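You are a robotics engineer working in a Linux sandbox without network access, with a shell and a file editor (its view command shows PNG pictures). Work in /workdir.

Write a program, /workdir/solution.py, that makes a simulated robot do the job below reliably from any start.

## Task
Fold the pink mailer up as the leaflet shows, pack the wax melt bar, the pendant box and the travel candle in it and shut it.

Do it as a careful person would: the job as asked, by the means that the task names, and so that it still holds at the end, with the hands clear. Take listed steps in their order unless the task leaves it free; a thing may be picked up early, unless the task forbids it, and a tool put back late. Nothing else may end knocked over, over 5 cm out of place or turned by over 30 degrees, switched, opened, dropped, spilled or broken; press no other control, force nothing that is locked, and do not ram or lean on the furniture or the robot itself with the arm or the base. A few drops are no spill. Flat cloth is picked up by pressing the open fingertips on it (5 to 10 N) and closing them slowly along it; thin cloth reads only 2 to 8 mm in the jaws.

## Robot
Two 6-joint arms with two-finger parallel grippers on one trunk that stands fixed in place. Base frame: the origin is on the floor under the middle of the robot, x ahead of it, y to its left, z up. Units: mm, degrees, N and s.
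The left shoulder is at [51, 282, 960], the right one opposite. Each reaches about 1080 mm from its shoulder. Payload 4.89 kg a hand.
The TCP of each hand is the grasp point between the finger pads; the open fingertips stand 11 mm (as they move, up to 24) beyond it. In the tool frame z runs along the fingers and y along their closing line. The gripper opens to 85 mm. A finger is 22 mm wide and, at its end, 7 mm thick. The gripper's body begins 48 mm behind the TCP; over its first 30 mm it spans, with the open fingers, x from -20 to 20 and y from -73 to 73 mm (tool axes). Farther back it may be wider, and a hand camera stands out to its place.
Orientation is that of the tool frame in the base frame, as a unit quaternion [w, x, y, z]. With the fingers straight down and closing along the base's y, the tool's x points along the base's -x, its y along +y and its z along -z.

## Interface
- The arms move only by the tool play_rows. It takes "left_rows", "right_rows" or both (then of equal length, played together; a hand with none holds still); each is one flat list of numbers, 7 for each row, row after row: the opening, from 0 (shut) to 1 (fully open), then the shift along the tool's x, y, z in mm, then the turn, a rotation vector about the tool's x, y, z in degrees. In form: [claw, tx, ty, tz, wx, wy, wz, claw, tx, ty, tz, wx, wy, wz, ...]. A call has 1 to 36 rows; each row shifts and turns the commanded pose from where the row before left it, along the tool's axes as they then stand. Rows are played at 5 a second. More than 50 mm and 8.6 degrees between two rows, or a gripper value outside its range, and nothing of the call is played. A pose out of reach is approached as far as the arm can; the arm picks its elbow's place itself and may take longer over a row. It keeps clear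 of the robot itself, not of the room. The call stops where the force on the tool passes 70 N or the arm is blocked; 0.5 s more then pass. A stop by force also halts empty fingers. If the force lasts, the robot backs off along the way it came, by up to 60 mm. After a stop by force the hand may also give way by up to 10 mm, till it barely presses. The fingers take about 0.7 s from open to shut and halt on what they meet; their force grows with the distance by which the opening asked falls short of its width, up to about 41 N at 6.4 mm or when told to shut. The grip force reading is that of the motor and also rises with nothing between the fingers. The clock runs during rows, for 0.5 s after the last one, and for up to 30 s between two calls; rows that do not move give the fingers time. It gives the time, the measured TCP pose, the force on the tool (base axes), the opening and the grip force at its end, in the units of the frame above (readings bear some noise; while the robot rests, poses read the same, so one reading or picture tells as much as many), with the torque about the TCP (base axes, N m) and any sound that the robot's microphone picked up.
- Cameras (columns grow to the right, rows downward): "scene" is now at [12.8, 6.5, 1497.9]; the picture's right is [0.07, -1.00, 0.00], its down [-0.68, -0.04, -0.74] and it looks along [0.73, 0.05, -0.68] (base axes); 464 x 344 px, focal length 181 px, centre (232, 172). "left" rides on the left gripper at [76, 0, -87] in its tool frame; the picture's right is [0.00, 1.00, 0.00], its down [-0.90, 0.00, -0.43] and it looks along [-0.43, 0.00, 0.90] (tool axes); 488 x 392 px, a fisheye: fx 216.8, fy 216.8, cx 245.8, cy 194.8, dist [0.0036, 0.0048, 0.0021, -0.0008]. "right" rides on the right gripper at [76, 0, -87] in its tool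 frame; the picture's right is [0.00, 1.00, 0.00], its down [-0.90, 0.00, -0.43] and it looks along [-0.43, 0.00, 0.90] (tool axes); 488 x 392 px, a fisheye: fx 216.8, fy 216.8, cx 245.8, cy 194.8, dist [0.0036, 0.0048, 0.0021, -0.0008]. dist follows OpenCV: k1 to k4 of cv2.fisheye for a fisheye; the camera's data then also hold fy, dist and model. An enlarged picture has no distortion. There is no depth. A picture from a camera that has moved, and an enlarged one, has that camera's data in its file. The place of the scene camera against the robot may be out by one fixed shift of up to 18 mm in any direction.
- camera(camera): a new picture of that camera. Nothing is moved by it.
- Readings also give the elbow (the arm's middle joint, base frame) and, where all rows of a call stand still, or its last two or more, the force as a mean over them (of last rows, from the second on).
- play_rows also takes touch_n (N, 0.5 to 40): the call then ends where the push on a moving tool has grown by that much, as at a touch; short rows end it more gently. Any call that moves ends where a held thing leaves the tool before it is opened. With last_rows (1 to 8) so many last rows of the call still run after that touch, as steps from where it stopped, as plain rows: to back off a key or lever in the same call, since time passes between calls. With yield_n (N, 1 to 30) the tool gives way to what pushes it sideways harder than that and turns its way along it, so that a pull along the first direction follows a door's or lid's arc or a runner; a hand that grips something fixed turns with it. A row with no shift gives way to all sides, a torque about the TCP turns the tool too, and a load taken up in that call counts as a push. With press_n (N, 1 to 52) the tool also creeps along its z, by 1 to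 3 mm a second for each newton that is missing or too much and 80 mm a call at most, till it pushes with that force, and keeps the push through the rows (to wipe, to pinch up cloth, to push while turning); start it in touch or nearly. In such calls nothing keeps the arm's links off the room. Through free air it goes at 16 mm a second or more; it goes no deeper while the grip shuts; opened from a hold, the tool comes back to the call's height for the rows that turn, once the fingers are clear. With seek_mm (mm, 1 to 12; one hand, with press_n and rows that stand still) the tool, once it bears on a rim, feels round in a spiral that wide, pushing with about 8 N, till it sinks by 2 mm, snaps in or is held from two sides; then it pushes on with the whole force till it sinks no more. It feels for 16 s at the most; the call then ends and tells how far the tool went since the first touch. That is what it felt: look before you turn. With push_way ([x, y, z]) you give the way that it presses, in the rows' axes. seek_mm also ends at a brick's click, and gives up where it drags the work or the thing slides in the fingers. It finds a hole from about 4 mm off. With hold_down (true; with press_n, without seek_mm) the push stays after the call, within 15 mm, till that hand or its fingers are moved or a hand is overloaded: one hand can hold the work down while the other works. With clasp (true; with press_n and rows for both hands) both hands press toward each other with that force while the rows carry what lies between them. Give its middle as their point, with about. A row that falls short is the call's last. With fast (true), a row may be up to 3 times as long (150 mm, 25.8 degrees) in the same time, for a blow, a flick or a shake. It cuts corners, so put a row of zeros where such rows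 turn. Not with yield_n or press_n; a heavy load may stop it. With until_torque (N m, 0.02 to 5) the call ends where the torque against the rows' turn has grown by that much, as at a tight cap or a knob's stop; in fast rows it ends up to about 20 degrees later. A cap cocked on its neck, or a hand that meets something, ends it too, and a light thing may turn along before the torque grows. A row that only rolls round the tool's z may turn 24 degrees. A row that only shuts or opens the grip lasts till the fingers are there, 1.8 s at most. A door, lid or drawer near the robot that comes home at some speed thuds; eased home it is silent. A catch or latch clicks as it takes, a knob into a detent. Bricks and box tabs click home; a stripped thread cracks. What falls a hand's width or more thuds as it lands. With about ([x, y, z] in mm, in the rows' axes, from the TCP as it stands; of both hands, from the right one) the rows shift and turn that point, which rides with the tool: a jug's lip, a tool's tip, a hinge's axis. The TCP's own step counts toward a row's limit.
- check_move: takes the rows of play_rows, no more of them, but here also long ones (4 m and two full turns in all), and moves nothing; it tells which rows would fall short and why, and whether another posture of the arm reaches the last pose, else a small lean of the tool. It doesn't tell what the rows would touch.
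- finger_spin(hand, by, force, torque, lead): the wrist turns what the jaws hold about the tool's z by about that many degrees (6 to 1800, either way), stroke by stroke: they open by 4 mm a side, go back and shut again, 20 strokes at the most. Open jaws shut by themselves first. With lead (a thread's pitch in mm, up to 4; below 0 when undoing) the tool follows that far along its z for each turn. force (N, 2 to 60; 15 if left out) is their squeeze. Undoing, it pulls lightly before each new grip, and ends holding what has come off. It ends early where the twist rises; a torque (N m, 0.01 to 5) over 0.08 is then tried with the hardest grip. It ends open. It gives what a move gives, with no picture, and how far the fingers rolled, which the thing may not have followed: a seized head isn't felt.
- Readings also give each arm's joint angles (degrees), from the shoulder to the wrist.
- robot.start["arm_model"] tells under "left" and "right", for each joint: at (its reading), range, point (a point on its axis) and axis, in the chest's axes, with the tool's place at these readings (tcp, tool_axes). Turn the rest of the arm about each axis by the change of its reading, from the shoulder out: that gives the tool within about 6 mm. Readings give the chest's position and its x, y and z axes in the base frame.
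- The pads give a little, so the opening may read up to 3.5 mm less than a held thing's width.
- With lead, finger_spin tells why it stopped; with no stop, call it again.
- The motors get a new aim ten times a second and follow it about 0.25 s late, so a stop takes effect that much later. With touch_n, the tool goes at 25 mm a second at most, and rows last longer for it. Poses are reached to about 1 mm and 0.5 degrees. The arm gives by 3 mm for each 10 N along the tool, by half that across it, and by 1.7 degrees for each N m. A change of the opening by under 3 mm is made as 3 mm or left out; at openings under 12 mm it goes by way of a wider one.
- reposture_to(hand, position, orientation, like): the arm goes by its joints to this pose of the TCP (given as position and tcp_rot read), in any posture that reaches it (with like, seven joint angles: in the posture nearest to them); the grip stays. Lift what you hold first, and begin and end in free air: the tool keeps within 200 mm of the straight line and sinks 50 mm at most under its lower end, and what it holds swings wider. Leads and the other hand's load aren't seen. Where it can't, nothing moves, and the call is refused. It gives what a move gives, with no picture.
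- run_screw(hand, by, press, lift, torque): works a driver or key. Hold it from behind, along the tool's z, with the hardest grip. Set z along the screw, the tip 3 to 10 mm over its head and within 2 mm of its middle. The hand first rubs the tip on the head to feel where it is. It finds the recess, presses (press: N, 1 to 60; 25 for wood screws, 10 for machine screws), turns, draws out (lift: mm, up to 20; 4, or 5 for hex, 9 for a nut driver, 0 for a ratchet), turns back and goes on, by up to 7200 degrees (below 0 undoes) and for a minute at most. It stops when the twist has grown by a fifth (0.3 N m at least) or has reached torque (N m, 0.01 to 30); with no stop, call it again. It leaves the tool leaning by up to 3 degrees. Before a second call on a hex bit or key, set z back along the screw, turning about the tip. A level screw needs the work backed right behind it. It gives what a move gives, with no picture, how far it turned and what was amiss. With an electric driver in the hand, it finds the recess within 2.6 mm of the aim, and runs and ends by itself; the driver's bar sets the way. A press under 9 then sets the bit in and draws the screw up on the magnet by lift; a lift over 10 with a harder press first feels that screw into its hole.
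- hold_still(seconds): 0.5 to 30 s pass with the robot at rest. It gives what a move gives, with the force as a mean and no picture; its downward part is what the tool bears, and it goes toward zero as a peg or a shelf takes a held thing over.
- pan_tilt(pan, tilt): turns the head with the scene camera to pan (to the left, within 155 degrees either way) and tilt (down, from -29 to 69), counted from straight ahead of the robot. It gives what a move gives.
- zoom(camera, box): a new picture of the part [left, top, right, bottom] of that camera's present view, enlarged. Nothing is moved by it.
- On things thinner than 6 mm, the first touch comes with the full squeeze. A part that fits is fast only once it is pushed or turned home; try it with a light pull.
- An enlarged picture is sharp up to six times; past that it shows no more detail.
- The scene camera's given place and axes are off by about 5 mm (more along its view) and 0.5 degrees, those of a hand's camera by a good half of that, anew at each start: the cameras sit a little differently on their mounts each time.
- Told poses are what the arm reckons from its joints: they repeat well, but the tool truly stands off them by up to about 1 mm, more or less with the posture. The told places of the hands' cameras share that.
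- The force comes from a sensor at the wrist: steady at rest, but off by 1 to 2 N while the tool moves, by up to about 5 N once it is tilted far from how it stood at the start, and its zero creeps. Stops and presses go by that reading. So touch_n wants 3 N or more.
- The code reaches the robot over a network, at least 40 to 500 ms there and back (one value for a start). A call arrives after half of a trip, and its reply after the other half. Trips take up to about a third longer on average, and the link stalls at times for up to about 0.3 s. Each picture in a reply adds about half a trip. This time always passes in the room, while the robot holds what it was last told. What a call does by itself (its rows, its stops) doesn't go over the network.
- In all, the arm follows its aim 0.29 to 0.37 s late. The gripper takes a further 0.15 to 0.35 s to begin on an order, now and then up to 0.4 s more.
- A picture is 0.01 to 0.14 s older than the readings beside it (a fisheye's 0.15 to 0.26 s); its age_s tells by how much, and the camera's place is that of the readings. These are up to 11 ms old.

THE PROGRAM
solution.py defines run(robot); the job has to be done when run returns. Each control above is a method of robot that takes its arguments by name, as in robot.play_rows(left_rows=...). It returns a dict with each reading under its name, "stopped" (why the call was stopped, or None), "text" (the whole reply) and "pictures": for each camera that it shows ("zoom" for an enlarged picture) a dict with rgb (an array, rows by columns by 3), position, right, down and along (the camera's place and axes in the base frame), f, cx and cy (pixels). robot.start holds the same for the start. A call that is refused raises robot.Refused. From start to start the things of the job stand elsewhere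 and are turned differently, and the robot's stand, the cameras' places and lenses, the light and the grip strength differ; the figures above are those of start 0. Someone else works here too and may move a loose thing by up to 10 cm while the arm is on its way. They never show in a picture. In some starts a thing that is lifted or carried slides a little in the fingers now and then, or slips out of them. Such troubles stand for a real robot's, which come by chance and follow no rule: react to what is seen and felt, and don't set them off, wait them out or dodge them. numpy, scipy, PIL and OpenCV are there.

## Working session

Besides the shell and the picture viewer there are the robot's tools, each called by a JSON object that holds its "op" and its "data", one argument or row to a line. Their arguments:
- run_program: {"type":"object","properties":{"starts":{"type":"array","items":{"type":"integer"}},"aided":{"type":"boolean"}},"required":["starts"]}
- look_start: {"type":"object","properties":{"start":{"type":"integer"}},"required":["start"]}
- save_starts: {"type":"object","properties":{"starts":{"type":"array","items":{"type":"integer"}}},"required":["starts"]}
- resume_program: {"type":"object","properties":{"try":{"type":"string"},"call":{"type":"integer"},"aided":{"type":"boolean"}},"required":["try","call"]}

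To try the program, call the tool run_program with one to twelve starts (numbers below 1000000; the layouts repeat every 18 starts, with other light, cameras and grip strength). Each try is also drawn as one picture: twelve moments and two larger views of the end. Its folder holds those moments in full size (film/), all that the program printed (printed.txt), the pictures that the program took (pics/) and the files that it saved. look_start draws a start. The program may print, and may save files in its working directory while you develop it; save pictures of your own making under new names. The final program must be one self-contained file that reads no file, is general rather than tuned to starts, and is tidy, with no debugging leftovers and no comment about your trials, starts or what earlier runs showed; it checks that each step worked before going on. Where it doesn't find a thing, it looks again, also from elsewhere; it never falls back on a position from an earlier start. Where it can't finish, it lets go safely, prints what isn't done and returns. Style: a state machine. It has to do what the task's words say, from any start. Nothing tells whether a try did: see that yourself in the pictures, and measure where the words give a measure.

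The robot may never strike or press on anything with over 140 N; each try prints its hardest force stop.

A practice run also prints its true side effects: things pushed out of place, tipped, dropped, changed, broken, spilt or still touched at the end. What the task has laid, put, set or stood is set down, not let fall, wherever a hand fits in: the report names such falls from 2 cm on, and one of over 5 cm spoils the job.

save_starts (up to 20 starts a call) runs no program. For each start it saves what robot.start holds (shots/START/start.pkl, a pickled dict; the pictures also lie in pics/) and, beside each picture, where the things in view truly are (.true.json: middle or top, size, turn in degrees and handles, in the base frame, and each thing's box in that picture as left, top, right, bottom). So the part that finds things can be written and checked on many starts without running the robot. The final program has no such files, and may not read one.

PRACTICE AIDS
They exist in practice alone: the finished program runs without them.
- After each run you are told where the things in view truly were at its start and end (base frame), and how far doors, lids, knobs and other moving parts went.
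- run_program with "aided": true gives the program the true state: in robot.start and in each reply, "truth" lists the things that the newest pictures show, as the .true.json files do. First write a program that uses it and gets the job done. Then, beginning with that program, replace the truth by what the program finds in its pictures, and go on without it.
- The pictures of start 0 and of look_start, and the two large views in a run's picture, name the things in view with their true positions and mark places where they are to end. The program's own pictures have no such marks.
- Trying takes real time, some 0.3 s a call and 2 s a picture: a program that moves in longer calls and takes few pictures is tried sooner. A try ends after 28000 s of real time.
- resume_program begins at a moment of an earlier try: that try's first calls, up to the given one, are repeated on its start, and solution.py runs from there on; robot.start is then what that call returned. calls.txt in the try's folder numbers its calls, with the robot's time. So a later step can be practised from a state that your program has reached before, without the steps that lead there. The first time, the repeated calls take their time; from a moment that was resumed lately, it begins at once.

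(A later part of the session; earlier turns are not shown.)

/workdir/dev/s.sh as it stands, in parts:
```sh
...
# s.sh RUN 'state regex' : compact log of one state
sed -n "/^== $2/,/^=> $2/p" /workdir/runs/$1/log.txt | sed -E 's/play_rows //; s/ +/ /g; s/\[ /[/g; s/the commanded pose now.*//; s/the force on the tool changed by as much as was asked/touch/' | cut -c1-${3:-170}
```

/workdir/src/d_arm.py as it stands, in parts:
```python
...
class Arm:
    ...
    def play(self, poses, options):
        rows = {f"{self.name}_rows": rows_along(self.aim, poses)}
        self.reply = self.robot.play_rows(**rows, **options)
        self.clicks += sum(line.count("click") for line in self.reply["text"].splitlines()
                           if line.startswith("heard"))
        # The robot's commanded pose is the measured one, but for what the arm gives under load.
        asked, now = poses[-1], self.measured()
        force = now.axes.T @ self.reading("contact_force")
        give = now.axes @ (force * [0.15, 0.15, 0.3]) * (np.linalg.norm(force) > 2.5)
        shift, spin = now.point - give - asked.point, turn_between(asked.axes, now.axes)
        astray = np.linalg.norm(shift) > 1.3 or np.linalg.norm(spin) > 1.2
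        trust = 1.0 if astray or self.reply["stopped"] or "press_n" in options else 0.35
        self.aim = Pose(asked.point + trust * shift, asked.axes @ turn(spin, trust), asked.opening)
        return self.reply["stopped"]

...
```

{"op": "run_program", "data": {
  "starts": [23,46,67,75,98,109,128,148],
  "aided": true
}}

```text
start 23: the program ran to its end; ended at 802 s after 304 calls; force stops 0; side effects: none; picture: runs/041_start23/film.png
truly, at the start (base frame, mm): pink mailer middle [728.0, 232.0, 741.0], turned -113.0 degrees; wax melt bar middle [922.0, -84.0, 752.0], turned -66.0 degrees; pink mailer inside top [732.0, 230.0, 743.0], turned -113.0 degrees; pendant box middle [843.0, -114.0, 752.0], turned -73.0 degrees; travel candle middle [763.0, -145.0, 752.0], turned -63.0 degrees; pink mailer front wall middle [648.0, 267.0, 741.0], turned to 0.0 degrees (shut 90.0, open 0.0); pink mailer left front ear middle [694.0, 371.0, 741.0], turned to -0.0 degrees (shut 90.0, open 0.0); pink mailer right inner wall middle [648.0, 47.0, 741.0], turned to 0.0 degrees (shut 90.0, open 0.0); pink mailer right front ear middle [604.0, 162.0, 741.0], turned to -0.0 degrees (shut 90.0, open 0.0); pink mailer left outer wall middle [779.0, 349.0, 741.0], turned to -0.0 degrees (shut 90.0, open 0.0); pink mailer right wall top middle [663.0, 80.0, 741.0], turned to 0.0 degrees (shut 90.0, open 0.0); pink mailer left wall top middle [794.0, 383.0, 741.0], turned to 0.0 degrees (shut 90.0, open 0.0); pink mailer right outer wall middle [678.0, 115.0, 741.0], turned to -0.0 degrees (shut 90.0, open 0.0); pink mailer left inner wall middle [808.0, 417.0, 741.0], turned to 0.0 degrees (shut 90.0, open 0.0); pink mailer back wall middle [809.0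, 197.0, 741.0], turned to -0.0 degrees (shut 90.0, open 0.0); order tray middle [843.0, -114.0, 745.0], turned -69.0 degrees
truly, at the end (base frame, mm): pink mailer left wall top middle [696.0, 260.0, 809.0], turned to 90.4 degrees (shut 90.0, open 0.0); pink mailer left outer wall middle [696.0, 263.0, 776.0], turned to 89.6 degrees (shut 90.0, open 0.0); pink mailer left inner wall middle [696.0, 256.0, 776.0], turned to 89.0 degrees (shut 90.0, open 0.0); pink mailer left lid wing middle [697.0, 249.0, 782.0], turned to 94.9 degrees (shut 90.0, open 0.0); pink mailer right wall top middle [696.0, 79.0, 809.0], turned to 90.4 degrees (shut 90.0, open 0.0); pink mailer right outer wall middle [696.0, 76.0, 776.0], turned to 89.6 degrees (shut 90.0, open 0.0); pink mailer right lid wing middle [698.0, 90.0, 782.0], turned to 95.0 degrees (shut 90.0, open 0.0); pink mailer right inner wall middle [696.0, 83.0, 776.0], turned to 89.0 degrees (shut 90.0, open 0.0); pink mailer lid middle [696.0, 169.0, 807.0], turned to 91.3 degrees (shut 90.0, open 0.0); pink mailer back wall middle [749.0, 169.0, 776.0], turned to 91.0 degrees (shut 90.0, open 0.0); pink mailer front wall middle [642.0, 169.0, 775.0], turned to 89.3 degrees (shut 90.0, open 0.0); order tray middle [843.0, -114.0, 745.0], turned -69.0 degrees
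truly, parts that move: pink mailer front wall turns from 90 (shut) to 0 (open) degrees: 0 at the start, -3 to 90 on the way, 89.3 at the end; pink mailer left front ear turns from 90 (shut) to 0 (open) degrees: -0 at the start, -0 to 156 on the way, 89.5 at the end; pink mailer right inner wall turns from 90 (shut) to 0 (open) degrees: 0 at the start, 0 to 109.2 on the way, 89 at the end; pink mailer right front ear turns from 90 (shut) to 0 (open) degrees: -0 at the start, -0 to 155.4 on the way, 89.8 at the end; pink mailer left outer wall turns from 90 (shut) to 0 (open) degrees: -0 at the start, -0 to 90.4 on the way, 89.6 at the end; pink mailer right wall top turns from 90 (shut) to 0 (open) degrees: 0 at the start, 0 to 98.9 on the way, 90.4 at the end; pink mailer left wall top turns from 90 (shut) to 0 (open) degrees: 0 at the start, 0 to 99.4 on the way, 90.4 at the end; pink mailer right outer wall turns from 90 (shut) to 0 (open) degrees: -0 at the start, -0 to 90.4 on the way, 89.6 at the end
The mailer is folded, packed and shut.

start 46: the program ran to its end; ended at 781 s after 316 calls; force stops 0; side effects: none; picture: runs/041_start46/film.png
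truly, at the start (base frame, mm): pink mailer middle [768.0, 226.0, 741.0], turned -123.0 degrees; wax melt bar middle [986.0, -119.0, 752.0], turned -78.0 degrees; pink mailer inside top [771.0, 224.0, 743.0], turned -123.0 degrees; pendant box middle [902.0, -133.0, 752.0], turned -85.0 degrees; travel candle middle [819.0, -146.0, 752.0], turned -75.0 degrees; pink mailer front wall middle [694.0, 274.0, 741.0], turned to 0.0 degrees (shut 90.0, open 0.0); pink mailer left front ear middle [758.0, 369.0, 741.0], turned to -0.0 degrees (shut 90.0, open 0.0); pink mailer right front ear middle [633.0, 179.0, 741.0], turned to -0.0 degrees (shut 90.0, open 0.0); pink mailer left outer wall middle [838.0, 333.0, 741.0], turned to -0.0 degrees (shut 90.0, open 0.0); pink mailer right outer wall middle [698.0, 120.0, 741.0], turned to -0.0 degrees (shut 90.0, open 0.0); pink mailer left wall top middle [858.0, 364.0, 741.0], turned to 0.0 degrees (shut 90.0, open 0.0); pink mailer right wall top middle [678.0, 89.0, 741.0], turned to 0.0 degrees (shut 90.0, open 0.0); pink mailer back wall middle [842.0, 178.0, 741.0], turned to -0.0 degrees (shut 90.0, open 0.0); pink mailer left inner wall middle [878.0, 395.0, 741.0], turned to 0.0 degrees (shut 90.0, open 0.0); pink mailer left back ear middle [903.0, 274.0, 741.0], turned to 0.0 degrees (shut 90.0, open 0.0); pink mailer right inner wall middle [658.0, 58.0, 741.0], turned to 0.0 degrees (shut 90.0, open 0.0)
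truly, at the end (base frame, mm): pink mailer left wall top middle [695.0, 258.0, 810.0], turned to 82.7 degrees (shut 90.0, open 0.0); pink mailer left outer wall middle [695.0, 261.0, 776.0], turned to 89.6 degrees (shut 90.0, open 0.0); pink mailer left inner wall middle [695.0, 254.0, 777.0], turned to 96.6 degrees (shut 90.0, open 0.0); pink mailer right wall top middle [696.0, 78.0, 809.0], turned to 91.9 degrees (shut 90.0, open 0.0); pink mailer right outer wall middle [696.0, 74.0, 776.0], turned to 89.6 degrees (shut 90.0, open 0.0); pink mailer right lid wing middle [697.0, 88.0, 782.0], turned to 94.1 degrees (shut 90.0, open 0.0); pink mailer right inner wall middle [696.0, 81.0, 776.0], turned to 87.5 degrees (shut 90.0, open 0.0); pink mailer lid middle [695.0, 168.0, 807.0], turned to 91.4 degrees (shut 90.0, open 0.0); pink mailer back wall middle [749.0, 168.0, 776.0], turned to 91.0 degrees (shut 90.0, open 0.0); pink mailer front wall middle [641.0, 168.0, 775.0], turned to 89.3 degrees (shut 90.0, open 0.0); order tray middle [903.0, -133.0, 745.0], turned -81.0 degrees
truly, parts that move: pink mailer front wall turns from 90 (shut) to 0 (open) degrees: 0 at the start, -3.2 to 90 on the way, 89.3 at the end; pink mailer left front ear turns from 90 (shut) to 0 (open) degrees: -0 at the start, -0 to 151.5 on the way, 89.5 at the end; pink mailer right front ear turns from 90 (shut) to 0 (open) degrees: -0 at the start, -0 to 155.5 on the way, 89.5 at the end; pink mailer left outer wall turns from 90 (shut) to 0 (open) degrees: -0 at the start, -0.4 to 90.4 on the way, 89.6 at the end; pink mailer right outer wall turns from 90 (shut) to 0 (open) degrees: -0 at the start, -0 to 90.4 on the way, 89.6 at the end; pink mailer left wall top turns from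 90 (shut) to 0 (open) degrees: 0 at the start, 0 to 99.4 on the way, 82.7 at the end; pink mailer right wall top turns from 90 (shut) to 0 (open) degrees: 0 at the start, 0 to 96.8 on the way, 91.9 at the end; pink mailer back wall turns from 90 (shut) to 0 (open) degrees: -0 at the start, -0.5 to 158.9 on the way, 91 at the end
The mailer is folded, packed and shut.

start 67: the program ran to its end; ended at 774 s after 299 calls; force stops 0; side effects: none; picture: runs/041_start67/film.png
truly, at the start (base frame, mm): pink mailer middle [732.0, 306.0, 741.0], turned -76.0 degrees; wax melt bar middle [725.0, -94.0, 752.0], turned 15.0 degrees; pink mailer inside top [735.0, 307.0, 743.0], turned -76.0 degrees; pendant box middle [742.0, -177.0, 752.0], turned 8.0 degrees; travel candle middle [760.0, -260.0, 752.0], turned 18.0 degrees; pink mailer front wall middle [647.0, 285.0, 741.0], turned to 0.0 degrees (shut 90.0, open 0.0); pink mailer left front ear middle [620.0, 395.0, 741.0], turned to -0.0 degrees (shut 90.0, open 0.0); pink mailer right front ear middle [676.0, 175.0, 741.0], turned to -0.0 degrees (shut 90.0, open 0.0); pink mailer left outer wall middle [700.0, 430.0, 741.0], turned to -0.0 degrees (shut 90.0, open 0.0); order tray middle [742.0, -177.0, 745.0], turned 12.0 degrees; pink mailer left wall top middle [691.0, 466.0, 741.0], turned to 0.0 degrees (shut 90.0, open 0.0); pink mailer right outer wall middle [763.0, 183.0, 741.0], turned to -0.0 degrees (shut 90.0, open 0.0); pink mailer left inner wall middle [682.0, 502.0, 741.0], turned to 0.0 degrees (shut 90.0, open 0.0); pink mailer back wall middle [817.0, 328.0, 741.0], turned to -0.0 degrees (shut 90.0, open 0.0); pink mailer right wall top middle [772.0, 147.0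, 741.0], turned to 0.0 degrees (shut 90.0, open 0.0); pink mailer left back ear middle [787.0, 438.0, 741.0], turned to 0.0 degrees (shut 90.0, open 0.0)
truly, at the end (base frame, mm): pink mailer left wall top middle [698.0, 261.0, 810.0], turned to 87.4 degrees (shut 90.0, open 0.0); pink mailer left outer wall middle [698.0, 264.0, 776.0], turned to 89.6 degrees (shut 90.0, open 0.0); pink mailer left inner wall middle [698.0, 257.0, 776.0], turned to 92.0 degrees (shut 90.0, open 0.0); pink mailer right wall top middle [699.0, 80.0, 810.0], turned to 89.3 degrees (shut 90.0, open 0.0); pink mailer right outer wall middle [699.0, 77.0, 776.0], turned to 89.6 degrees (shut 90.0, open 0.0); pink mailer right lid wing middle [701.0, 91.0, 782.0], turned to 95.0 degrees (shut 90.0, open 0.0); pink mailer right inner wall middle [699.0, 84.0, 776.0], turned to 90.1 degrees (shut 90.0, open 0.0); pink mailer lid middle [699.0, 170.0, 807.0], turned to 91.4 degrees (shut 90.0, open 0.0); order tray middle [742.0, -177.0, 745.0], turned 12.0 degrees; pink mailer front wall middle [644.0, 170.0, 775.0], turned to 89.3 degrees (shut 90.0, open 0.0)
truly, parts that move: pink mailer front wall turns from 90 (shut) to 0 (open) degrees: 0 at the start, -3 to 90 on the way, 89.3 at the end; pink mailer left front ear turns from 90 (shut) to 0 (open) degrees: -0 at the start, -0 to 153.6 on the way, 89.5 at the end; pink mailer right front ear turns from 90 (shut) to 0 (open) degrees: -0 at the start, -0 to 154.5 on the way, 89.9 at the end; pink mailer left outer wall turns from 90 (shut) to 0 (open) degrees: -0 at the start, -0 to 90.4 on the way, 89.6 at the end; pink mailer left wall top turns from 90 (shut) to 0 (open) degrees: 0 at the start, 0 to 99.5 on the way, 87.4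 at the end; pink mailer right outer wall turns from 90 (shut) to 0 (open) degrees: -0 at the start, -0 to 90.4 on the way, 89.6 at the end; pink mailer left inner wall turns from 90 (shut) to 0 (open) degrees: 0 at the start, 0 to 110.5 on the way, 92 at the end; pink mailer back wall turns from 90 (shut) to 0 (open) degrees: -0 at the start, -0.3 to 159.1 on the way, 91 at the end
The mailer is folded, packed and shut.

start 75: the program ran to its end; ended at 500 s after 197 calls; force stops 0; side effects: none; picture: runs/041_start75/film.png
truly, at the start (base frame, mm): pink mailer middle [744.0, 253.0, 741.0], turned -103.0 degrees; wax melt bar middle [892.0, -91.0, 752.0], turned -81.0 degrees; pink mailer inside top [748.0, 252.0, 743.0], turned -103.0 degrees; pendant box middle [807.0, -100.0, 752.0], turned -88.0 degrees; travel candle middle [723.0, -108.0, 752.0], turned -78.0 degrees; pink mailer front wall middle [658.0, 272.0, 741.0], turned to 0.0 degrees (shut 90.0, open 0.0); pink mailer left front ear middle [684.0, 383.0, 741.0], turned to -0.0 degrees (shut 90.0, open 0.0); pink mailer right front ear middle [634.0, 161.0, 741.0], turned to -0.0 degrees (shut 90.0, open 0.0); pink mailer left outer wall middle [772.0, 377.0, 741.0], turned to -0.0 degrees (shut 90.0, open 0.0); pink mailer right outer wall middle [716.0, 129.0, 741.0], turned to -0.0 degrees (shut 90.0, open 0.0); pink mailer left wall top middle [780.0, 414.0, 741.0], turned to 0.0 degrees (shut 90.0, open 0.0); pink mailer right wall top middle [708.0, 92.0, 741.0], turned to 0.0 degrees (shut 90.0, open 0.0); order tray middle [807.0, -100.0, 745.0], turned -84.0 degrees; pink mailer left inner wall middle [788.0, 450.0, 741.0], turned to 0.0 degrees (shut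 90.0, open 0.0); pink mailer back wall middle [830.0, 234.0, 741.0], turned to -0.0 degrees (shut 90.0, open 0.0); pink mailer right inner wall middle [700.0, 56.0, 741.0], turned to 0.0 degrees (shut 90.0, open 0.0)
truly, at the end (base frame, mm): pink mailer middle [696.0, 170.0, 741.0], turned -90.0 degrees; wax melt bar middle [871.0, -114.0, 752.0], turned -81.0 degrees; pink mailer inside top [700.0, 170.0, 743.0], turned -90.0 degrees; pendant box middle [805.0, -100.0, 752.0], turned -89.0 degrees; travel candle middle [723.0, -108.0, 752.0], turned -78.0 degrees; pink mailer left lid wing middle [762.0, 277.0, 860.0], turned to 0.0 degrees (shut 90.0, open 0.0); pink mailer left wall top middle [696.0, 260.0, 810.0], turned to 86.5 degrees (shut 90.0, open 0.0); pink mailer left outer wall middle [696.0, 263.0, 776.0], turned to 89.6 degrees (shut 90.0, open 0.0); pink mailer left inner wall middle [696.0, 256.0, 776.0], turned to 92.9 degrees (shut 90.0, open 0.0); pink mailer lid middle [761.0, 169.0, 861.0], turned to -11.9 degrees (shut 90.0, open 0.0); pink mailer tuck flap middle [779.0, 169.0, 941.0], turned to -0.2 degrees (shut 90.0, open 0.0); pink mailer front wall middle [642.0, 170.0, 775.0], turned to 90.0 degrees (shut 90.0, open 0.0); pink mailer back wall middle [750.0, 170.0, 776.0], turned to 89.5 degrees (shut 90.0, open 0.0); order tray middle [807.0, -100.0, 745.0], turned -84.0 degrees; pink mailer right lid wing middle [761.0, 62.0, 861.0], turned to 0.0 degrees (shut 90.0, open 0.0); pink mailer right wall top middle [695.0, 80.0, 810.0], turned to 87.4 degrees (shut 90.0, open 0.0)
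truly, parts that move: pink mailer front wall turns from 90 (shut) to 0 (open) degrees: 0 at the start, -3 to 90 on the way, 90 at the end; pink mailer left front ear turns from 90 (shut) to 0 (open) degrees: -0 at the start, -0 to 154.8 on the way, 89.5 at the end; pink mailer right front ear turns from 90 (shut) to 0 (open) degrees: -0 at the start, -0 to 154.8 on the way, 89.5 at the end; pink mailer left outer wall turns from 90 (shut) to 0 (open) degrees: -0 at the start, -0 to 90.4 on the way, 89.6 at the end; pink mailer right outer wall turns from 90 (shut) to 0 (open) degrees: -0 at the start, -0 to 90.4 on the way, 89.6 at the end; pink mailer left wall top turns from 90 (shut) to 0 (open) degrees: 0 at the start, 0 to 99.4 on the way, 86.5 at the end; pink mailer right wall top turns from 90 (shut) to 0 (open) degrees: 0 at the start, 0 to 99.4 on the way, 87.4 at the end; pink mailer left inner wall turns from 90 (shut) to 0 (open) degrees: 0 at the start, 0 to 108.8 on the way, 92.9 at the end
Did not manage to take the wax melt bar (try 1).
Did not manage to take the wax melt bar (try 2).
Did not manage to take the wax melt bar (try 3).
Did not manage to take the wax melt bar (try 4).
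Not done: take the wax melt bar; lay the wax melt bar in; push the wax melt bar aside; take the pendant box; lay the pendant box in; push the pendant box aside; take the travel candle; lay the travel candle in; fold the right wing; pass the rim to the right hand; fold the left wing; fold the tuck flap; shut the lid; clear the hands.

start 98: the program ran to its end; ended at 748 s after 309 calls; force stops 0; side effects: none; picture: runs/041_start98/film.png
truly, at the start (base frame, mm): pink mailer middle [742.0, 244.0, 741.0], turned -78.0 degrees; wax melt bar middle [920.0, 6.0, 752.0], turned 10.0 degrees; pink mailer inside top [746.0, 245.0, 743.0], turned -78.0 degrees; pendant box middle [930.0, -78.0, 752.0], turned 3.0 degrees; travel candle middle [940.0, -163.0, 752.0], turned 13.0 degrees; pink mailer left front ear middle [634.0, 338.0, 741.0], turned to -0.0 degrees (shut 90.0, open 0.0); pink mailer front wall middle [656.0, 226.0, 741.0], turned to 0.0 degrees (shut 90.0, open 0.0); pink mailer left outer wall middle [716.0, 369.0, 741.0], turned to -0.0 degrees (shut 90.0, open 0.0); pink mailer left wall top middle [708.0, 406.0, 741.0], turned to 0.0 degrees (shut 90.0, open 0.0); pink mailer left inner wall middle [700.0, 442.0, 741.0], turned to 0.0 degrees (shut 90.0, open 0.0); pink mailer left back ear middle [803.0, 374.0, 741.0], turned to 0.0 degrees (shut 90.0, open 0.0); pink mailer back wall middle [828.0, 263.0, 741.0], turned to -0.0 degrees (shut 90.0, open 0.0); pink mailer right front ear middle [681.0, 115.0, 741.0], turned to -0.0 degrees (shut 90.0, open 0.0); pink mailer right outer wall middle [768.0, 120.0, 741.0], turned to -0.0 degrees (shut 90.0, open 0.0); pink mailer right back ear middle [850.0, 151.0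, 741.0], turned to 0.0 degrees (shut 90.0, open 0.0); pink mailer left lid wing middle [890.0, 385.0, 741.0], turned to 0.0 degrees (shut 90.0, open 0.0)
truly, at the end (base frame, mm): pink mailer left wall top middle [698.0, 259.0, 810.0], turned to 83.6 degrees (shut 90.0, open 0.0); pink mailer left outer wall middle [698.0, 262.0, 776.0], turned to 89.6 degrees (shut 90.0, open 0.0); pink mailer left inner wall middle [698.0, 255.0, 777.0], turned to 95.7 degrees (shut 90.0, open 0.0); pink mailer right wall top middle [697.0, 78.0, 810.0], turned to 84.1 degrees (shut 90.0, open 0.0); pink mailer right outer wall middle [697.0, 75.0, 776.0], turned to 89.6 degrees (shut 90.0, open 0.0); pink mailer right lid wing middle [699.0, 88.0, 782.0], turned to 93.7 degrees (shut 90.0, open 0.0); pink mailer right inner wall middle [697.0, 82.0, 777.0], turned to 95.3 degrees (shut 90.0, open 0.0); pink mailer lid middle [698.0, 169.0, 807.0], turned to 91.4 degrees (shut 90.0, open 0.0); pink mailer back wall middle [751.0, 168.0, 776.0], turned to 91.1 degrees (shut 90.0, open 0.0); pink mailer front wall middle [643.0, 169.0, 775.0], turned to 89.3 degrees (shut 90.0, open 0.0); order tray middle [930.0, -78.0, 745.0], turned 7.0 degrees
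truly, parts that move: pink mailer left front ear turns from 90 (shut) to 0 (open) degrees: -0 at the start, -0 to 151.6 on the way, 89.5 at the end; pink mailer front wall turns from 90 (shut) to 0 (open) degrees: 0 at the start, -3.2 to 90 on the way, 89.3 at the end; pink mailer left outer wall turns from 90 (shut) to 0 (open) degrees: -0 at the start, -2 to 90.4 on the way, 89.6 at the end; pink mailer left wall top turns from 90 (shut) to 0 (open) degrees: 0 at the start, 0 to 99.3 on the way, 83.6 at the end; pink mailer left inner wall turns from 90 (shut) to 0 (open) degrees: 0 at the start, 0 to 107.6 on the way, 95.7 at the end; pink mailer left back ear turns from 90 (shut) to 0 (open) degrees: 0 at the start, -71.1 to 160.1 on the way, 89.5 at the end; pink mailer back wall turns from 90 (shut) to 0 (open) degrees: -0 at the start, -0.5 to 159 on the way, 91.1 at the end; pink mailer right front ear turns from 90 (shut) to 0 (open) degrees: -0 at the start, -0 to 154.9 on the way, 89.6 at the end
The mailer is folded, packed and shut.

start 109: the program ran to its end; ended at 830 s after 300 calls; force stops 0; side effects: none; picture: runs/041_start109/film.png
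truly, at the start (base frame, mm): pink mailer middle [778.0, 92.0, 741.0], turned -69.0 degrees; wax melt bar middle [710.0, -276.0, 752.0], turned 110.0 degrees; pink mailer inside top [782.0, 94.0, 743.0], turned -69.0 degrees; pendant box middle [791.0, -251.0, 752.0], turned 103.0 degrees; travel candle middle [872.0, -225.0, 752.0], turned 113.0 degrees; pink mailer left front ear middle [656.0, 167.0, 741.0], turned to -0.0 degrees (shut 90.0, open 0.0); pink mailer left outer wall middle [731.0, 211.0, 741.0], turned to -0.0 degrees (shut 90.0, open 0.0); pink mailer left wall top middle [718.0, 246.0, 741.0], turned to 0.0 degrees (shut 90.0, open 0.0); pink mailer left inner wall middle [704.0, 280.0, 741.0], turned to 0.0 degrees (shut 90.0, open 0.0); pink mailer front wall middle [696.0, 60.0, 741.0], turned to 0.0 degrees (shut 90.0, open 0.0); pink mailer left back ear middle [817.0, 230.0, 741.0], turned to 0.0 degrees (shut 90.0, open 0.0); order tray middle [791.0, -251.0, 745.0], turned 107.0 degrees; pink mailer back wall middle [860.0, 125.0, 741.0], turned to -0.0 degrees (shut 90.0, open 0.0); pink mailer right front ear middle [739.0, -45.0, 741.0], turned to -0.0 degrees (shut 90.0, open 0.0); pink mailer right outer wall middle [825.0, -26.0, 741.0], turned to -0.0 degrees (shut 90.0, open 0.0); pink mailer left lid wing middle [901.0, 256.0, 741.0], turned to 0.0 degrees (shut 90.0, open 0.0)
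truly, at the end (base frame, mm): pink mailer left wall top middle [700.0, 261.0, 810.0], turned to 86.4 degrees (shut 90.0, open 0.0); pink mailer left outer wall middle [700.0, 264.0, 776.0], turned to 89.6 degrees (shut 90.0, open 0.0); pink mailer left inner wall middle [700.0, 257.0, 776.0], turned to 93.0 degrees (shut 90.0, open 0.0); pink mailer right wall top middle [699.0, 80.0, 810.0], turned to 86.9 degrees (shut 90.0, open 0.0); pink mailer right outer wall middle [699.0, 77.0, 776.0], turned to 89.6 degrees (shut 90.0, open 0.0); pink mailer right lid wing middle [700.0, 90.0, 782.0], turned to 94.0 degrees (shut 90.0, open 0.0); pink mailer right inner wall middle [699.0, 84.0, 776.0], turned to 92.5 degrees (shut 90.0, open 0.0); pink mailer lid middle [700.0, 171.0, 807.0], turned to 91.4 degrees (shut 90.0, open 0.0); pink mailer back wall middle [753.0, 170.0, 776.0], turned to 91.0 degrees (shut 90.0, open 0.0); pink mailer front wall middle [645.0, 171.0, 775.0], turned to 89.3 degrees (shut 90.0, open 0.0); order tray middle [791.0, -251.0, 745.0], turned 107.0 degrees
truly, parts that move: pink mailer left front ear turns from 90 (shut) to 0 (open) degrees: -0 at the start, -0 to 155.5 on the way, 89.5 at the end; pink mailer left outer wall turns from 90 (shut) to 0 (open) degrees: -0 at the start, -1.8 to 90.4 on the way, 89.6 at the end; pink mailer left wall top turns from 90 (shut) to 0 (open) degrees: 0 at the start, 0 to 99.2 on the way, 86.4 at the end; pink mailer left inner wall turns from 90 (shut) to 0 (open) degrees: 0 at the start, 0 to 108.9 on the way, 93 at the end; pink mailer front wall turns from 90 (shut) to 0 (open) degrees: 0 at the start, -3 to 90 on the way, 89.3 at the end; pink mailer left back ear turns from 90 (shut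) to 0 (open) degrees: 0 at the start, -72.3 to 161.6 on the way, 89.5 at the end; pink mailer back wall turns from 90 (shut) to 0 (open) degrees: -0 at the start, -0.3 to 159.4 on the way, 91 at the end; pink mailer right front ear turns from 90 (shut) to 0 (open) degrees: -0 at the start, -0 to 152.9 on the way, 89.5 at the end
The mailer is folded, packed and shut.

start 128: the program ran to its end; ended at 848 s after 306 calls; force stops 0; side effects: none; picture: runs/041_start128/film.png
truly, at the start (base frame, mm): pink mailer middle [756.0, 175.0, 741.0], turned -93.0 degrees; wax melt bar middle [774.0, -315.0, 752.0], turned -165.0 degrees; pink mailer inside top [760.0, 175.0, 743.0], turned -93.0 degrees; pendant box middle [757.0, -232.0, 752.0], turned -172.0 degrees; travel candle middle [739.0, -149.0, 752.0], turned -162.0 degrees; order tray middle [757.0, -232.0, 745.0], turned -168.0 degrees; pink mailer front wall middle [669.0, 180.0, 741.0], turned to 0.0 degrees (shut 90.0, open 0.0); pink mailer left front ear middle [676.0, 293.0, 741.0], turned to -0.0 degrees (shut 90.0, open 0.0); pink mailer right front ear middle [663.0, 66.0, 741.0], turned to -0.0 degrees (shut 90.0, open 0.0); pink mailer left outer wall middle [763.0, 302.0, 741.0], turned to -0.0 degrees (shut 90.0, open 0.0); pink mailer right inner wall middle [745.0, -26.0, 741.0], turned to 0.0 degrees (shut 90.0, open 0.0); pink mailer left wall top middle [766.0, 339.0, 741.0], turned to 0.0 degrees (shut 90.0, open 0.0); pink mailer left inner wall middle [768.0, 376.0, 741.0], turned to 0.0 degrees (shut 90.0, open 0.0); pink mailer right outer wall middle [749.0, 48.0, 741.0], turned to -0.0 degrees (shut 90.0, open 0.0); pink mailer right wall top middle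 [747.0, 10.0, 741.0], turned to 0.0 degrees (shut 90.0, open 0.0)
truly, at the end (base frame, mm): pink mailer left wall top middle [697.0, 259.0, 810.0], turned to 84.9 degrees (shut 90.0, open 0.0); pink mailer left outer wall middle [697.0, 262.0, 776.0], turned to 89.6 degrees (shut 90.0, open 0.0); pink mailer left inner wall middle [697.0, 255.0, 777.0], turned to 94.4 degrees (shut 90.0, open 0.0); pink mailer right wall top middle [696.0, 78.0, 810.0], turned to 84.6 degrees (shut 90.0, open 0.0); pink mailer right outer wall middle [696.0, 75.0, 776.0], turned to 89.6 degrees (shut 90.0, open 0.0); pink mailer right lid wing middle [697.0, 89.0, 782.0], turned to 95.0 degrees (shut 90.0, open 0.0); pink mailer right inner wall middle [696.0, 82.0, 777.0], turned to 94.8 degrees (shut 90.0, open 0.0); pink mailer lid middle [697.0, 169.0, 807.0], turned to 91.3 degrees (shut 90.0, open 0.0); pink mailer back wall middle [750.0, 168.0, 776.0], turned to 91.1 degrees (shut 90.0, open 0.0); pink mailer front wall middle [642.0, 169.0, 775.0], turned to 89.3 degrees (shut 90.0, open 0.0); order tray middle [757.0, -232.0, 745.0], turned -168.0 degrees
truly, parts that move: pink mailer front wall turns from 90 (shut) to 0 (open) degrees: 0 at the start, -3.1 to 90.3 on the way, 89.3 at the end; pink mailer left front ear turns from 90 (shut) to 0 (open) degrees: -0 at the start, -0 to 154.2 on the way, 89.5 at the end; pink mailer right front ear turns from 90 (shut) to 0 (open) degrees: -0 at the start, -0 to 154.5 on the way, 89.8 at the end; pink mailer left outer wall turns from 90 (shut) to 0 (open) degrees: -0 at the start, -0 to 90.4 on the way, 89.6 at the end; pink mailer right inner wall turns from 90 (shut) to 0 (open) degrees: 0 at the start, 0 to 109.7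 on the way, 94.8 at the end; pink mailer left wall top turns from 90 (shut) to 0 (open) degrees: 0 at the start, 0 to 99.3 on the way, 84.9 at the end; pink mailer left inner wall turns from 90 (shut) to 0 (open) degrees: 0 at the start, 0 to 107.9 on the way, 94.4 at the end; pink mailer right outer wall turns from 90 (shut) to 0 (open) degrees: -0 at the start, -0 to 90.4 on the way, 89.6 at the end
Did not manage to take the travel candle (try 1).
The mailer is folded, packed and shut.

start 148: the program ran to its end; ended at 818 s after 300 calls; force stops 0; side effects: none; picture: runs/041_start148/film.png
truly, at the start (base frame, mm): pink mailer middle [757.0, 226.0, 741.0], turned -106.0 degrees; wax melt bar middle [864.0, -168.0, 752.0], turned -90.0 degrees; pink mailer inside top [761.0, 225.0, 743.0], turned -106.0 degrees; pendant box middle [779.0, -165.0, 752.0], turned -97.0 degrees; travel candle middle [694.0, -161.0, 752.0], turned -87.0 degrees; pink mailer front wall middle [673.0, 250.0, 741.0], turned to 0.0 degrees (shut 90.0, open 0.0); pink mailer left front ear middle [706.0, 359.0, 741.0], turned to -0.0 degrees (shut 90.0, open 0.0); pink mailer left outer wall middle [793.0, 348.0, 741.0], turned to -0.0 degrees (shut 90.0, open 0.0); pink mailer left wall top middle [803.0, 384.0, 741.0], turned to 0.0 degrees (shut 90.0, open 0.0); pink mailer right front ear middle [642.0, 141.0, 741.0], turned to -0.0 degrees (shut 90.0, open 0.0); pink mailer back wall middle [842.0, 201.0, 741.0], turned to -0.0 degrees (shut 90.0, open 0.0); pink mailer left back ear middle [872.0, 311.0, 741.0], turned to 0.0 degrees (shut 90.0, open 0.0); pink mailer right outer wall middle [721.0, 103.0, 741.0], turned to -0.0 degrees (shut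 90.0, open 0.0); pink mailer left inner wall middle [814.0, 419.0, 741.0], turned to 0.0 degrees (shut 90.0, open 0.0); pink mailer right wall top middle [711.0, 67.0, 741.0], turned to 0.0 degrees (shut 90.0, open 0.0); pink mailer right back ear middle [808.0, 92.0, 741.0], turned to 0.0 degrees (shut 90.0, open 0.0)
truly, at the end (base frame, mm): pink mailer left wall top middle [696.0, 263.0, 809.0], turned to 90.9 degrees (shut 90.0, open 0.0); pink mailer left outer wall middle [696.0, 266.0, 776.0], turned to 89.6 degrees (shut 90.0, open 0.0); pink mailer left inner wall middle [696.0, 259.0, 776.0], turned to 88.5 degrees (shut 90.0, open 0.0); pink mailer left lid wing middle [698.0, 252.0, 782.0], turned to 95.0 degrees (shut 90.0, open 0.0); pink mailer right wall top middle [695.0, 82.0, 810.0], turned to 88.9 degrees (shut 90.0, open 0.0); pink mailer right outer wall middle [695.0, 79.0, 776.0], turned to 89.6 degrees (shut 90.0, open 0.0); pink mailer right lid wing middle [697.0, 93.0, 782.0], turned to 95.0 degrees (shut 90.0, open 0.0); pink mailer right inner wall middle [695.0, 86.0, 776.0], turned to 90.5 degrees (shut 90.0, open 0.0); pink mailer lid middle [696.0, 172.0, 807.0], turned to 91.4 degrees (shut 90.0, open 0.0); order tray middle [779.0, -165.0, 745.0], turned -93.0 degrees; pink mailer back wall middle [749.0, 172.0, 776.0], turned to 91.1 degrees (shut 90.0, open 0.0); pink mailer tuck flap middle [644.0, 173.0, 775.0], turned to 88.3 degrees (shut 90.0, open 0.0); pink mailer front wall middle [641.0, 173.0, 775.0], turned to 89.3 degrees (shut 90.0, open 0.0)
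truly, parts that move: pink mailer front wall turns from 90 (shut) to 0 (open) degrees: 0 at the start, -3.1 to 89.8 on the way, 89.3 at the end; pink mailer left front ear turns from 90 (shut) to 0 (open) degrees: -0 at the start, -0 to 154.6 on the way, 89.5 at the end; pink mailer left outer wall turns from 90 (shut) to 0 (open) degrees: -0 at the start, -0 to 90.4 on the way, 89.6 at the end; pink mailer left wall top turns from 90 (shut) to 0 (open) degrees: 0 at the start, 0 to 99.4 on the way, 90.9 at the end; pink mailer right front ear turns from 90 (shut) to 0 (open) degrees: -0 at the start, -0 to 155 on the way, 90 at the end; pink mailer back wall turns from 90 (shut) to 0 (open) degrees: -0 at the start, -0.4 to 159.4 on the way, 91.1 at the end; pink mailer left back ear turns from 90 (shut) to 0 (open) degrees: 0 at the start, -72.5 to 157.8 on the way, 89.5 at the end; pink mailer right outer wall turns from 90 (shut) to 0 (open) degrees: -0 at the start, -0 to 90.4 on the way, 89.6 at the end
The mailer is folded, packed and shut.
```

```bash
cd /workdir
sed -n '/^== take the wax/,$p' runs/041_start75/log.txt | sed -E 's/play_rows //; s/ +/ /g; s/\[ /[/g; s/the commanded pose now.*//; s/the force on the tool changed by as much as was asked/touch/; s/ candle\[.*t[0-9]+//' | cut -c1-190 | head -48
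```

```text
== take the wax melt bar (after call 153)
 154 439s r 14r tips[129.8 -339.9 229.2] F[-0.1 1. 0.6] gap 84.8 grip 0 | melt[197. -261. 12.]-81t0 box[112. -270. 12.]-88t0
 155 439s camera | melt[197. -261. 12.]-81t0 box[112. -270. 12.]-88t0
 search [886. -92. 743.4] -78 score 0.89
 align [890.8 -90.9 743.4] -81.1 moved [4.9 1.1 0. ] share 0.83
 156 439s check_move | melt[197. -261. 12.]-81t0 box[112. -270. 12.]-88t0 every row is in reach
 157 444s r 15r tips[194.8 -261.3 93.7] F[0. 0.5 0.7] gap 66.9 grip 0 | melt[197. -261. 12.]-81t0 box[112. -270. 12.]-88t0
 158 444s camera | melt[197. -261. 12.]-81t0 box[112. -270. 12.]-88t0
 search [890.8 -90.9 743.4] 99 score 0.89
 align [892. -89.2 742.9] 99.0 moved [1.2 1.6 -0.5] share 0.75
 159 444s check_move | melt[197. -261. 12.]-81t0 box[112. -270. 12.]-88t0 every row is in reach
 160 445s r 3r tips[195.9 -258.9 38.8] F[0.1 0.6 0.8] gap 66.9 grip 0 | melt[176. -283. 12.]-81t0 box[112. -270. 12.]-88t0
 161 447s r 8r tips[195.4 -259.1 20.4] F[0.9 0.8 1.2] gap 66.9 grip 0 touch_n=6 | melt[176. -284. 12.]-81t0 box[112. -270. 12.]-88t0 stopped in row 8 (right hand): touch; 
 162 448s r 1r tips[195.6 -259.1 20.6] F[0.3 0.8 0.8] gap 67.2 grip 0 | melt[176. -284. 12.]-81t0 box[112. -270. 12.]-88t0
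 163 449s r 2r tips[196.3 -260.3 93.4] F[0. 0.5 -0.2] gap 66.9 grip 0 | melt[176. -284. 12.]-81t0 box[112. -270. 12.]-88t0
=> take the wax melt bar: False 449s real 677 melt[176. -284. 12.]-81t0 box[112. -270. 12.]-88t0 err [0.7 0.3 -0.6] 0.1
== take the wax melt bar (after call 163)
 164 453s r 15r tips[128.9 -340.8 229.4] F[0.3 1.1 -0.1] gap 84.8 grip 0 | melt[176. -284. 12.]-81t0 box[112. -270. 12.]-88t0
 165 453s camera | melt[176. -284. 12.]-81t0 box[112. -270. 12.]-88t0
 search [866. -114.5 743.4] -78 score 0.89
 align [869.4 -113.2 743.5] -80.3 moved [3.4 1.3 0.1] share 0.86
 166 453s check_move | melt[176. -284. 12.]-81t0 box[112. -270. 12.]-88t0 every row is in reach
 167 457s r 15r tips[173.7 -283.7 93.7] F[0.2 0.3 1.2] gap 66.9 grip 0 | melt[176. -284. 12.]-81t0 box[112. -270. 12.]-88t0
 168 457s camera | melt[176. -284. 12.]-81t0 box[112. -270. 12.]-88t0
 search [869.8 -115.6 743.4] 100 score 0.87
 align [870.6 -112.8 742.9] 99.2 moved [0.8 2.8 -0.5] share 0.73
 169 457s check_move | melt[176. -284. 12.]-81t0 box[112. -270. 12.]-88t0 every row is in reach
 170 459s r 3r tips[174.4 -282.9 39. ] F[0.5 0.5 0.4] gap 66.9 grip 0 | melt[176. -284. 12.]-81t0 box[112. -270. 12.]-88t0
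 171 461s r 8r tips[174.2 -283.3 20.3] F[0.8 0.5 0.8] gap 66.9 grip 0 touch_n=6 | melt[176. -284. 12.]-81t0 box[112. -270. 12.]-88t0 stopped in row 8 (right hand): touch; 
 172 462s r 1r tips[174.3 -283.3 20.3] F[0.6 0.7 0.4] gap 66.9 grip 0 | melt[176. -284. 12.]-81t0 box[112. -270. 12.]-88t0
 173 463s r 2r tips[174.5 -282.8 94.7] F[0.4 0.3 0. ] gap 66.9 grip 0 | melt[176. -284. 12.]-81t0 box[112. -270. 12.]-88t0
=> take the wax melt bar: False 463s real 697 melt[176. -284. 12.]-81t0 box[112. -270. 12.]-88t0 err [0.7 0.3 -0.6] 0.1
== take the wax melt bar (after call 173)
 174 467s r 15r tips[129.8 -339.8 228.9] F[0.2 0.9 -0.1] gap 84.8 grip 0 | melt[175. -284. 12.]-81t0 box[111. -270. 12.]-88t0
 175 467s camera | melt[175. -284. 12.]-81t0 box[111. -270. 12.]-88t0
 search [866. -114.5 743.4] -78 score 0.89
 align [870. -112.9 743.5] -80.5 moved [4.1 1.5 0.1] share 0.83
 176 467s check_move | melt[175. -284. 12.]-81t0 box[111. -270. 12.]-88t0 every row is in reach
 177 471s r 15r tips[174.2 -283.2 94.4] F[0.6 0.3 0.3] gap 66.9 grip 0 | melt[175. -284. 12.]-81t0 box[111. -270. 12.]-88t0
 178 471s camera | melt[175. -284. 12.]-81t0 box[111. -270. 12.]-88t0
 search [870.5 -115.4 743.4] 100 score 0.87
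 align [871.4 -112.9 742.9] 99.2 moved [1. 2.5 -0.5] share 0.75
 179 471s check_move | melt[175. -284. 12.]-81t0 box[111. -270. 12.]-88t0 every row is in reach
 180 473s r 3r tips[174.5 -283.3 39. ] F[0.5 0.7 0.7] gap 66.9 grip 0 | melt[175. -284. 12.]-81t0 box[111. -270. 12.]-88t0
 181 475s r 8r tips[175.4 -283.5 17.6] F[0.7 0.9 0.5] gap 66.9 grip 0 touch_n=6 | melt[175. -284. 12.]-81t0 box[110. -270. 12.]-89t0 stopped in row 8 (right hand): touch; 
 182 476s r 1r tips[175.4 -283.5 17.9] F[0.5 0.5 0.5] gap 66.9 grip 0 | melt[175. -284. 12.]-81t0 box[110. -270. 12.]-89t0
 183 477s r 2r tips[175. -282.8 94.1] F[0.1 0.8 -0.2] gap 66.9 grip 0 | melt[175. -284. 12.]-81t0 box[110. -270. 12.]-89t0
=> take the wax melt bar: False 477s real 718 melt[175. -284. 12.]-81t0 box[110. -270. 12.]-89t0 err [-0.3 0.3 -0.6] 0.1
```

```bash
cd /workdir; sed -n '/^== take the travel/,/^== lay the travel/p' runs/041_start128/log.txt | sed -E 's/play_rows //; s/ +/ /g; s/\[ /[/g; s/the commanded pose now.*//; s/the force on the tool changed by as much as was asked/touch/; s/melt\[.*candle/candle/' | cut -c1-170 | head -40; grep -h "^=> lay the travel" runs/041_*/log.txt | sed -E 's/ +/ /g' | cut -c30-200
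```

```text
== take the travel candle (after call 217)
 218 613s r 14r tips[130.6 -340. 229. ] F[-0.4 0.3 -0.1] gap 85.1 grip 0 | candle[44. -317. 12.]18t0
 219 613s camera | candle[44. -317. 12.]18t0
 search [738.7 -147.4 743.7] -0 score 0.98
 align [739.2 -148.2 743.7] 1.8 moved [0.5 -0.7 -0. ] share 1.00
 220 613s check_move | candle[44. -317. 12.]18t0 every row is in reach
 221 616s r 6r tips[45.6 -315.7 93.8] F[-0.2 -0.1 0.2] gap 75.1 grip 0 | candle[44. -317. 12.]18t0
 222 616s camera | candle[44. -317. 12.]18t0
 search [739.2 -148.2 743.7] 11 score 0.97
 align [738.9 -148.7 743.5] 13.5 moved [-0.3 -0.6 -0.2] share 0.99
 223 616s check_move | candle[44. -317. 12.]18t0 every row is in reach
 224 619s r 3r tips[45.7 -316.2 38.7] F[-0.3 -0.2 0.7] gap 75.1 grip 0 | candle[44. -317. 12.]18t0
 225 622s r 8r tips[45.3 -317. 9.4] F[-0.6 0.2 0.5] gap 75.1 grip 0 touch_n=6 | candle[44. -317. 12.]18t0
 226 624s r 11r tips[45.1 -316.4 4.5] F[0.2 0.8 -0.4] gap 75.1 grip 0 touch_n=3.5 | candle[44. -317. 12.]18t0 stopped in row 8 (right hand): touch; 
 227 625s r 1r tips[45.3 -316.5 16.2] F[-0.3 0.1 -0.3] gap 75.1 grip 0 | candle[44. -317. 12.]18t0
 228 627s r 1r tips[44.8 -316.8 10.5] F[-0.6 0.1 -0.6] gap 50.3 grip 18 | candle[44. -317. 13.]18t0
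 229 628s r 2r tips[44.8 -316.8 10.4] F[-0.9 0.1 -0.6] gap 50.3 grip 18 | candle[44. -317. 13.]18t0
 230 630s r 4r tips[45.4 -316.7 43.5] F[-1. -0.1 -0.3] gap 46.6 grip 0 | candle[44. -312. 12.]19t0 stopped in row 4 (right hand): the held thing left the tool; the comman
 231 632s r 1r tips[45.1 -316.7 51. ] F[-0.7 0.4 -0.1] gap 75.5 grip 0 | candle[44. -312. 12.]19t0
 232 633s r 2r tips[45.5 -315.9 94.4] F[-0.5 0.6 -0.5] gap 75.5 grip 0 | candle[44. -312. 12.]19t0
=> take the travel candle: False 633s real 999 candle[44. -312. 12.]19t0 box [695. 168.] 0 z741 t0 err [0.7 -0.2 -0.3] -0.4
== take the travel candle (after call 232)
 233 635s r 6r tips[129.9 -340.6 229.7] F[-0.7 0.9 -0.3] gap 85.1 grip 0 | candle[44. -312. 12.]19t0
 234 635s camera | candle[44. -312. 12.]19t0
 search [738.7 -144.9 743.7] -0 score 0.96
 align [739.1 -143.9 743.7] -3.0 moved [0.4 1. -0. ] share 1.00
 235 635s check_move | candle[44. -312. 12.]19t0 every row is in reach
 236 638s r 6r tips[45.2 -311.6 93.9] F[-0.2 0.4 0.1] gap 75.1 grip 0 | candle[44. -312. 12.]19t0
 237 638s camera | candle[44. -312. 12.]19t0
 search [739.1 -143.9 743.7] 11 score 0.96
 align [739. -144. 743.5] 11.8 moved [-0.1 -0.1 -0.2] share 0.97
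 238 638s check_move | candle[44. -312. 12.]19t0 every row is in reach
 239 641s r 3r tips[45.2 -311.7 39.6] F[-0.5 0.3 0.3] gap 75.1 grip 0 | candle[44. -312. 12.]19t0
 240 644s r 8r tips[45.2 -312. 9.1] F[-0.3 0.4 0.5] gap 75.1 grip 0 touch_n=6 | candle[44. -312. 12.]19t0
 241 646s r 11r tips[44.9 -312.1 5. ] F[-0.2 0.4 0. ] gap 75.1 grip 0 touch_n=3.5 | candle[44. -312. 12.]19t0 stopped in row 6 (right hand): touch; 
 242 647s r 1r tips[45.4 -310.9 16.7] F[-0.1 0.3 -0.7] gap 75.1 grip 0 | candle[44. -312. 12.]19t0
 243 649s r 1r tips[45.5 -311.3 10.9] F[-0.6 1. 0.8] gap 50.3 grip 17 | candle[45. -311. 13.]19t0
 244 650s r 2r tips[45.5 -311.3 10.9] F[0.4 0.7 1.1] gap 50.3 grip 17 | candle[45. -311. 13.]19t0
 245 652s r 4r tips[45.3 -311.8 44.6] F[-0.6 0.1 -0.2] gap 50.3 grip 17 | candle[44. -311. 46.]19t0
=> take the travel candle: True 652s real 1026 candle[44. -311. 46.]19t0 box [695. 168.] 0 z741 t0 err [0.7 -0.2 -0.3] -0.4
True 662s real 991 melt[ 3. -52. 11.]0t0 box[ 5. 52. 11.]-3t0 candle[ 4. -1. 11.]-71t0 box [697. 170.] 0 z741 t0 err [0.2 0. 0.1] -0.8
True 675s real 1062 melt[ 2. -52. 11.]0t0 box[ 1. 52. 11.]0t0 candle[ 5. 0. 11.]9t0 box [695. 168.] 0 z741 t0 err [ 0.6 -0.2 -0.3] -0.5
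True 652s real 1035 melt[ 3. -53. 11.]0t0 box[ 1. 51. 11.]0t0 candle[ 4. -1. 11.]81t0 box [695. 171.] 0 z741 t0 err [ 0.2 0.1 -0.8] 0.2
True 634s real 932 melt[ 3. -52. 11.]0t0 box[ 6. 52. 11.]0t0 candle[ 4. 1. 11.]-81t0 box [695. 169.] 0 z741 t0 err [ 1.4 0.5 -0.1] -0.0
True 622s real 928 melt[ 4. -52. 11.]0t0 box[ 5. 49. 11.]-2t0 candle[ 4. -2. 11.]-82t0 box [694. 167.] 0 z741 t0 err [ 1.6 -0.7 0.4] -0.4
True 613s real 953 melt[ 6. -53. 11.]0t0 box[ 5. 53. 11.]0t0 candle[ 5. -2. 11.]15t0 box [695. 169.] 0 z741 t0 err [ 0.9 0.4 -0.7] -0.0
True 589s real 914 melt[ 3. -54. 11.]0t0 box[10. 50. 11.]0t0 candle[ 7. -3. 11.]9t0 box [695. 167.] -1 z741 t0 err [-0.4 -0. -0.2] -0.3
```

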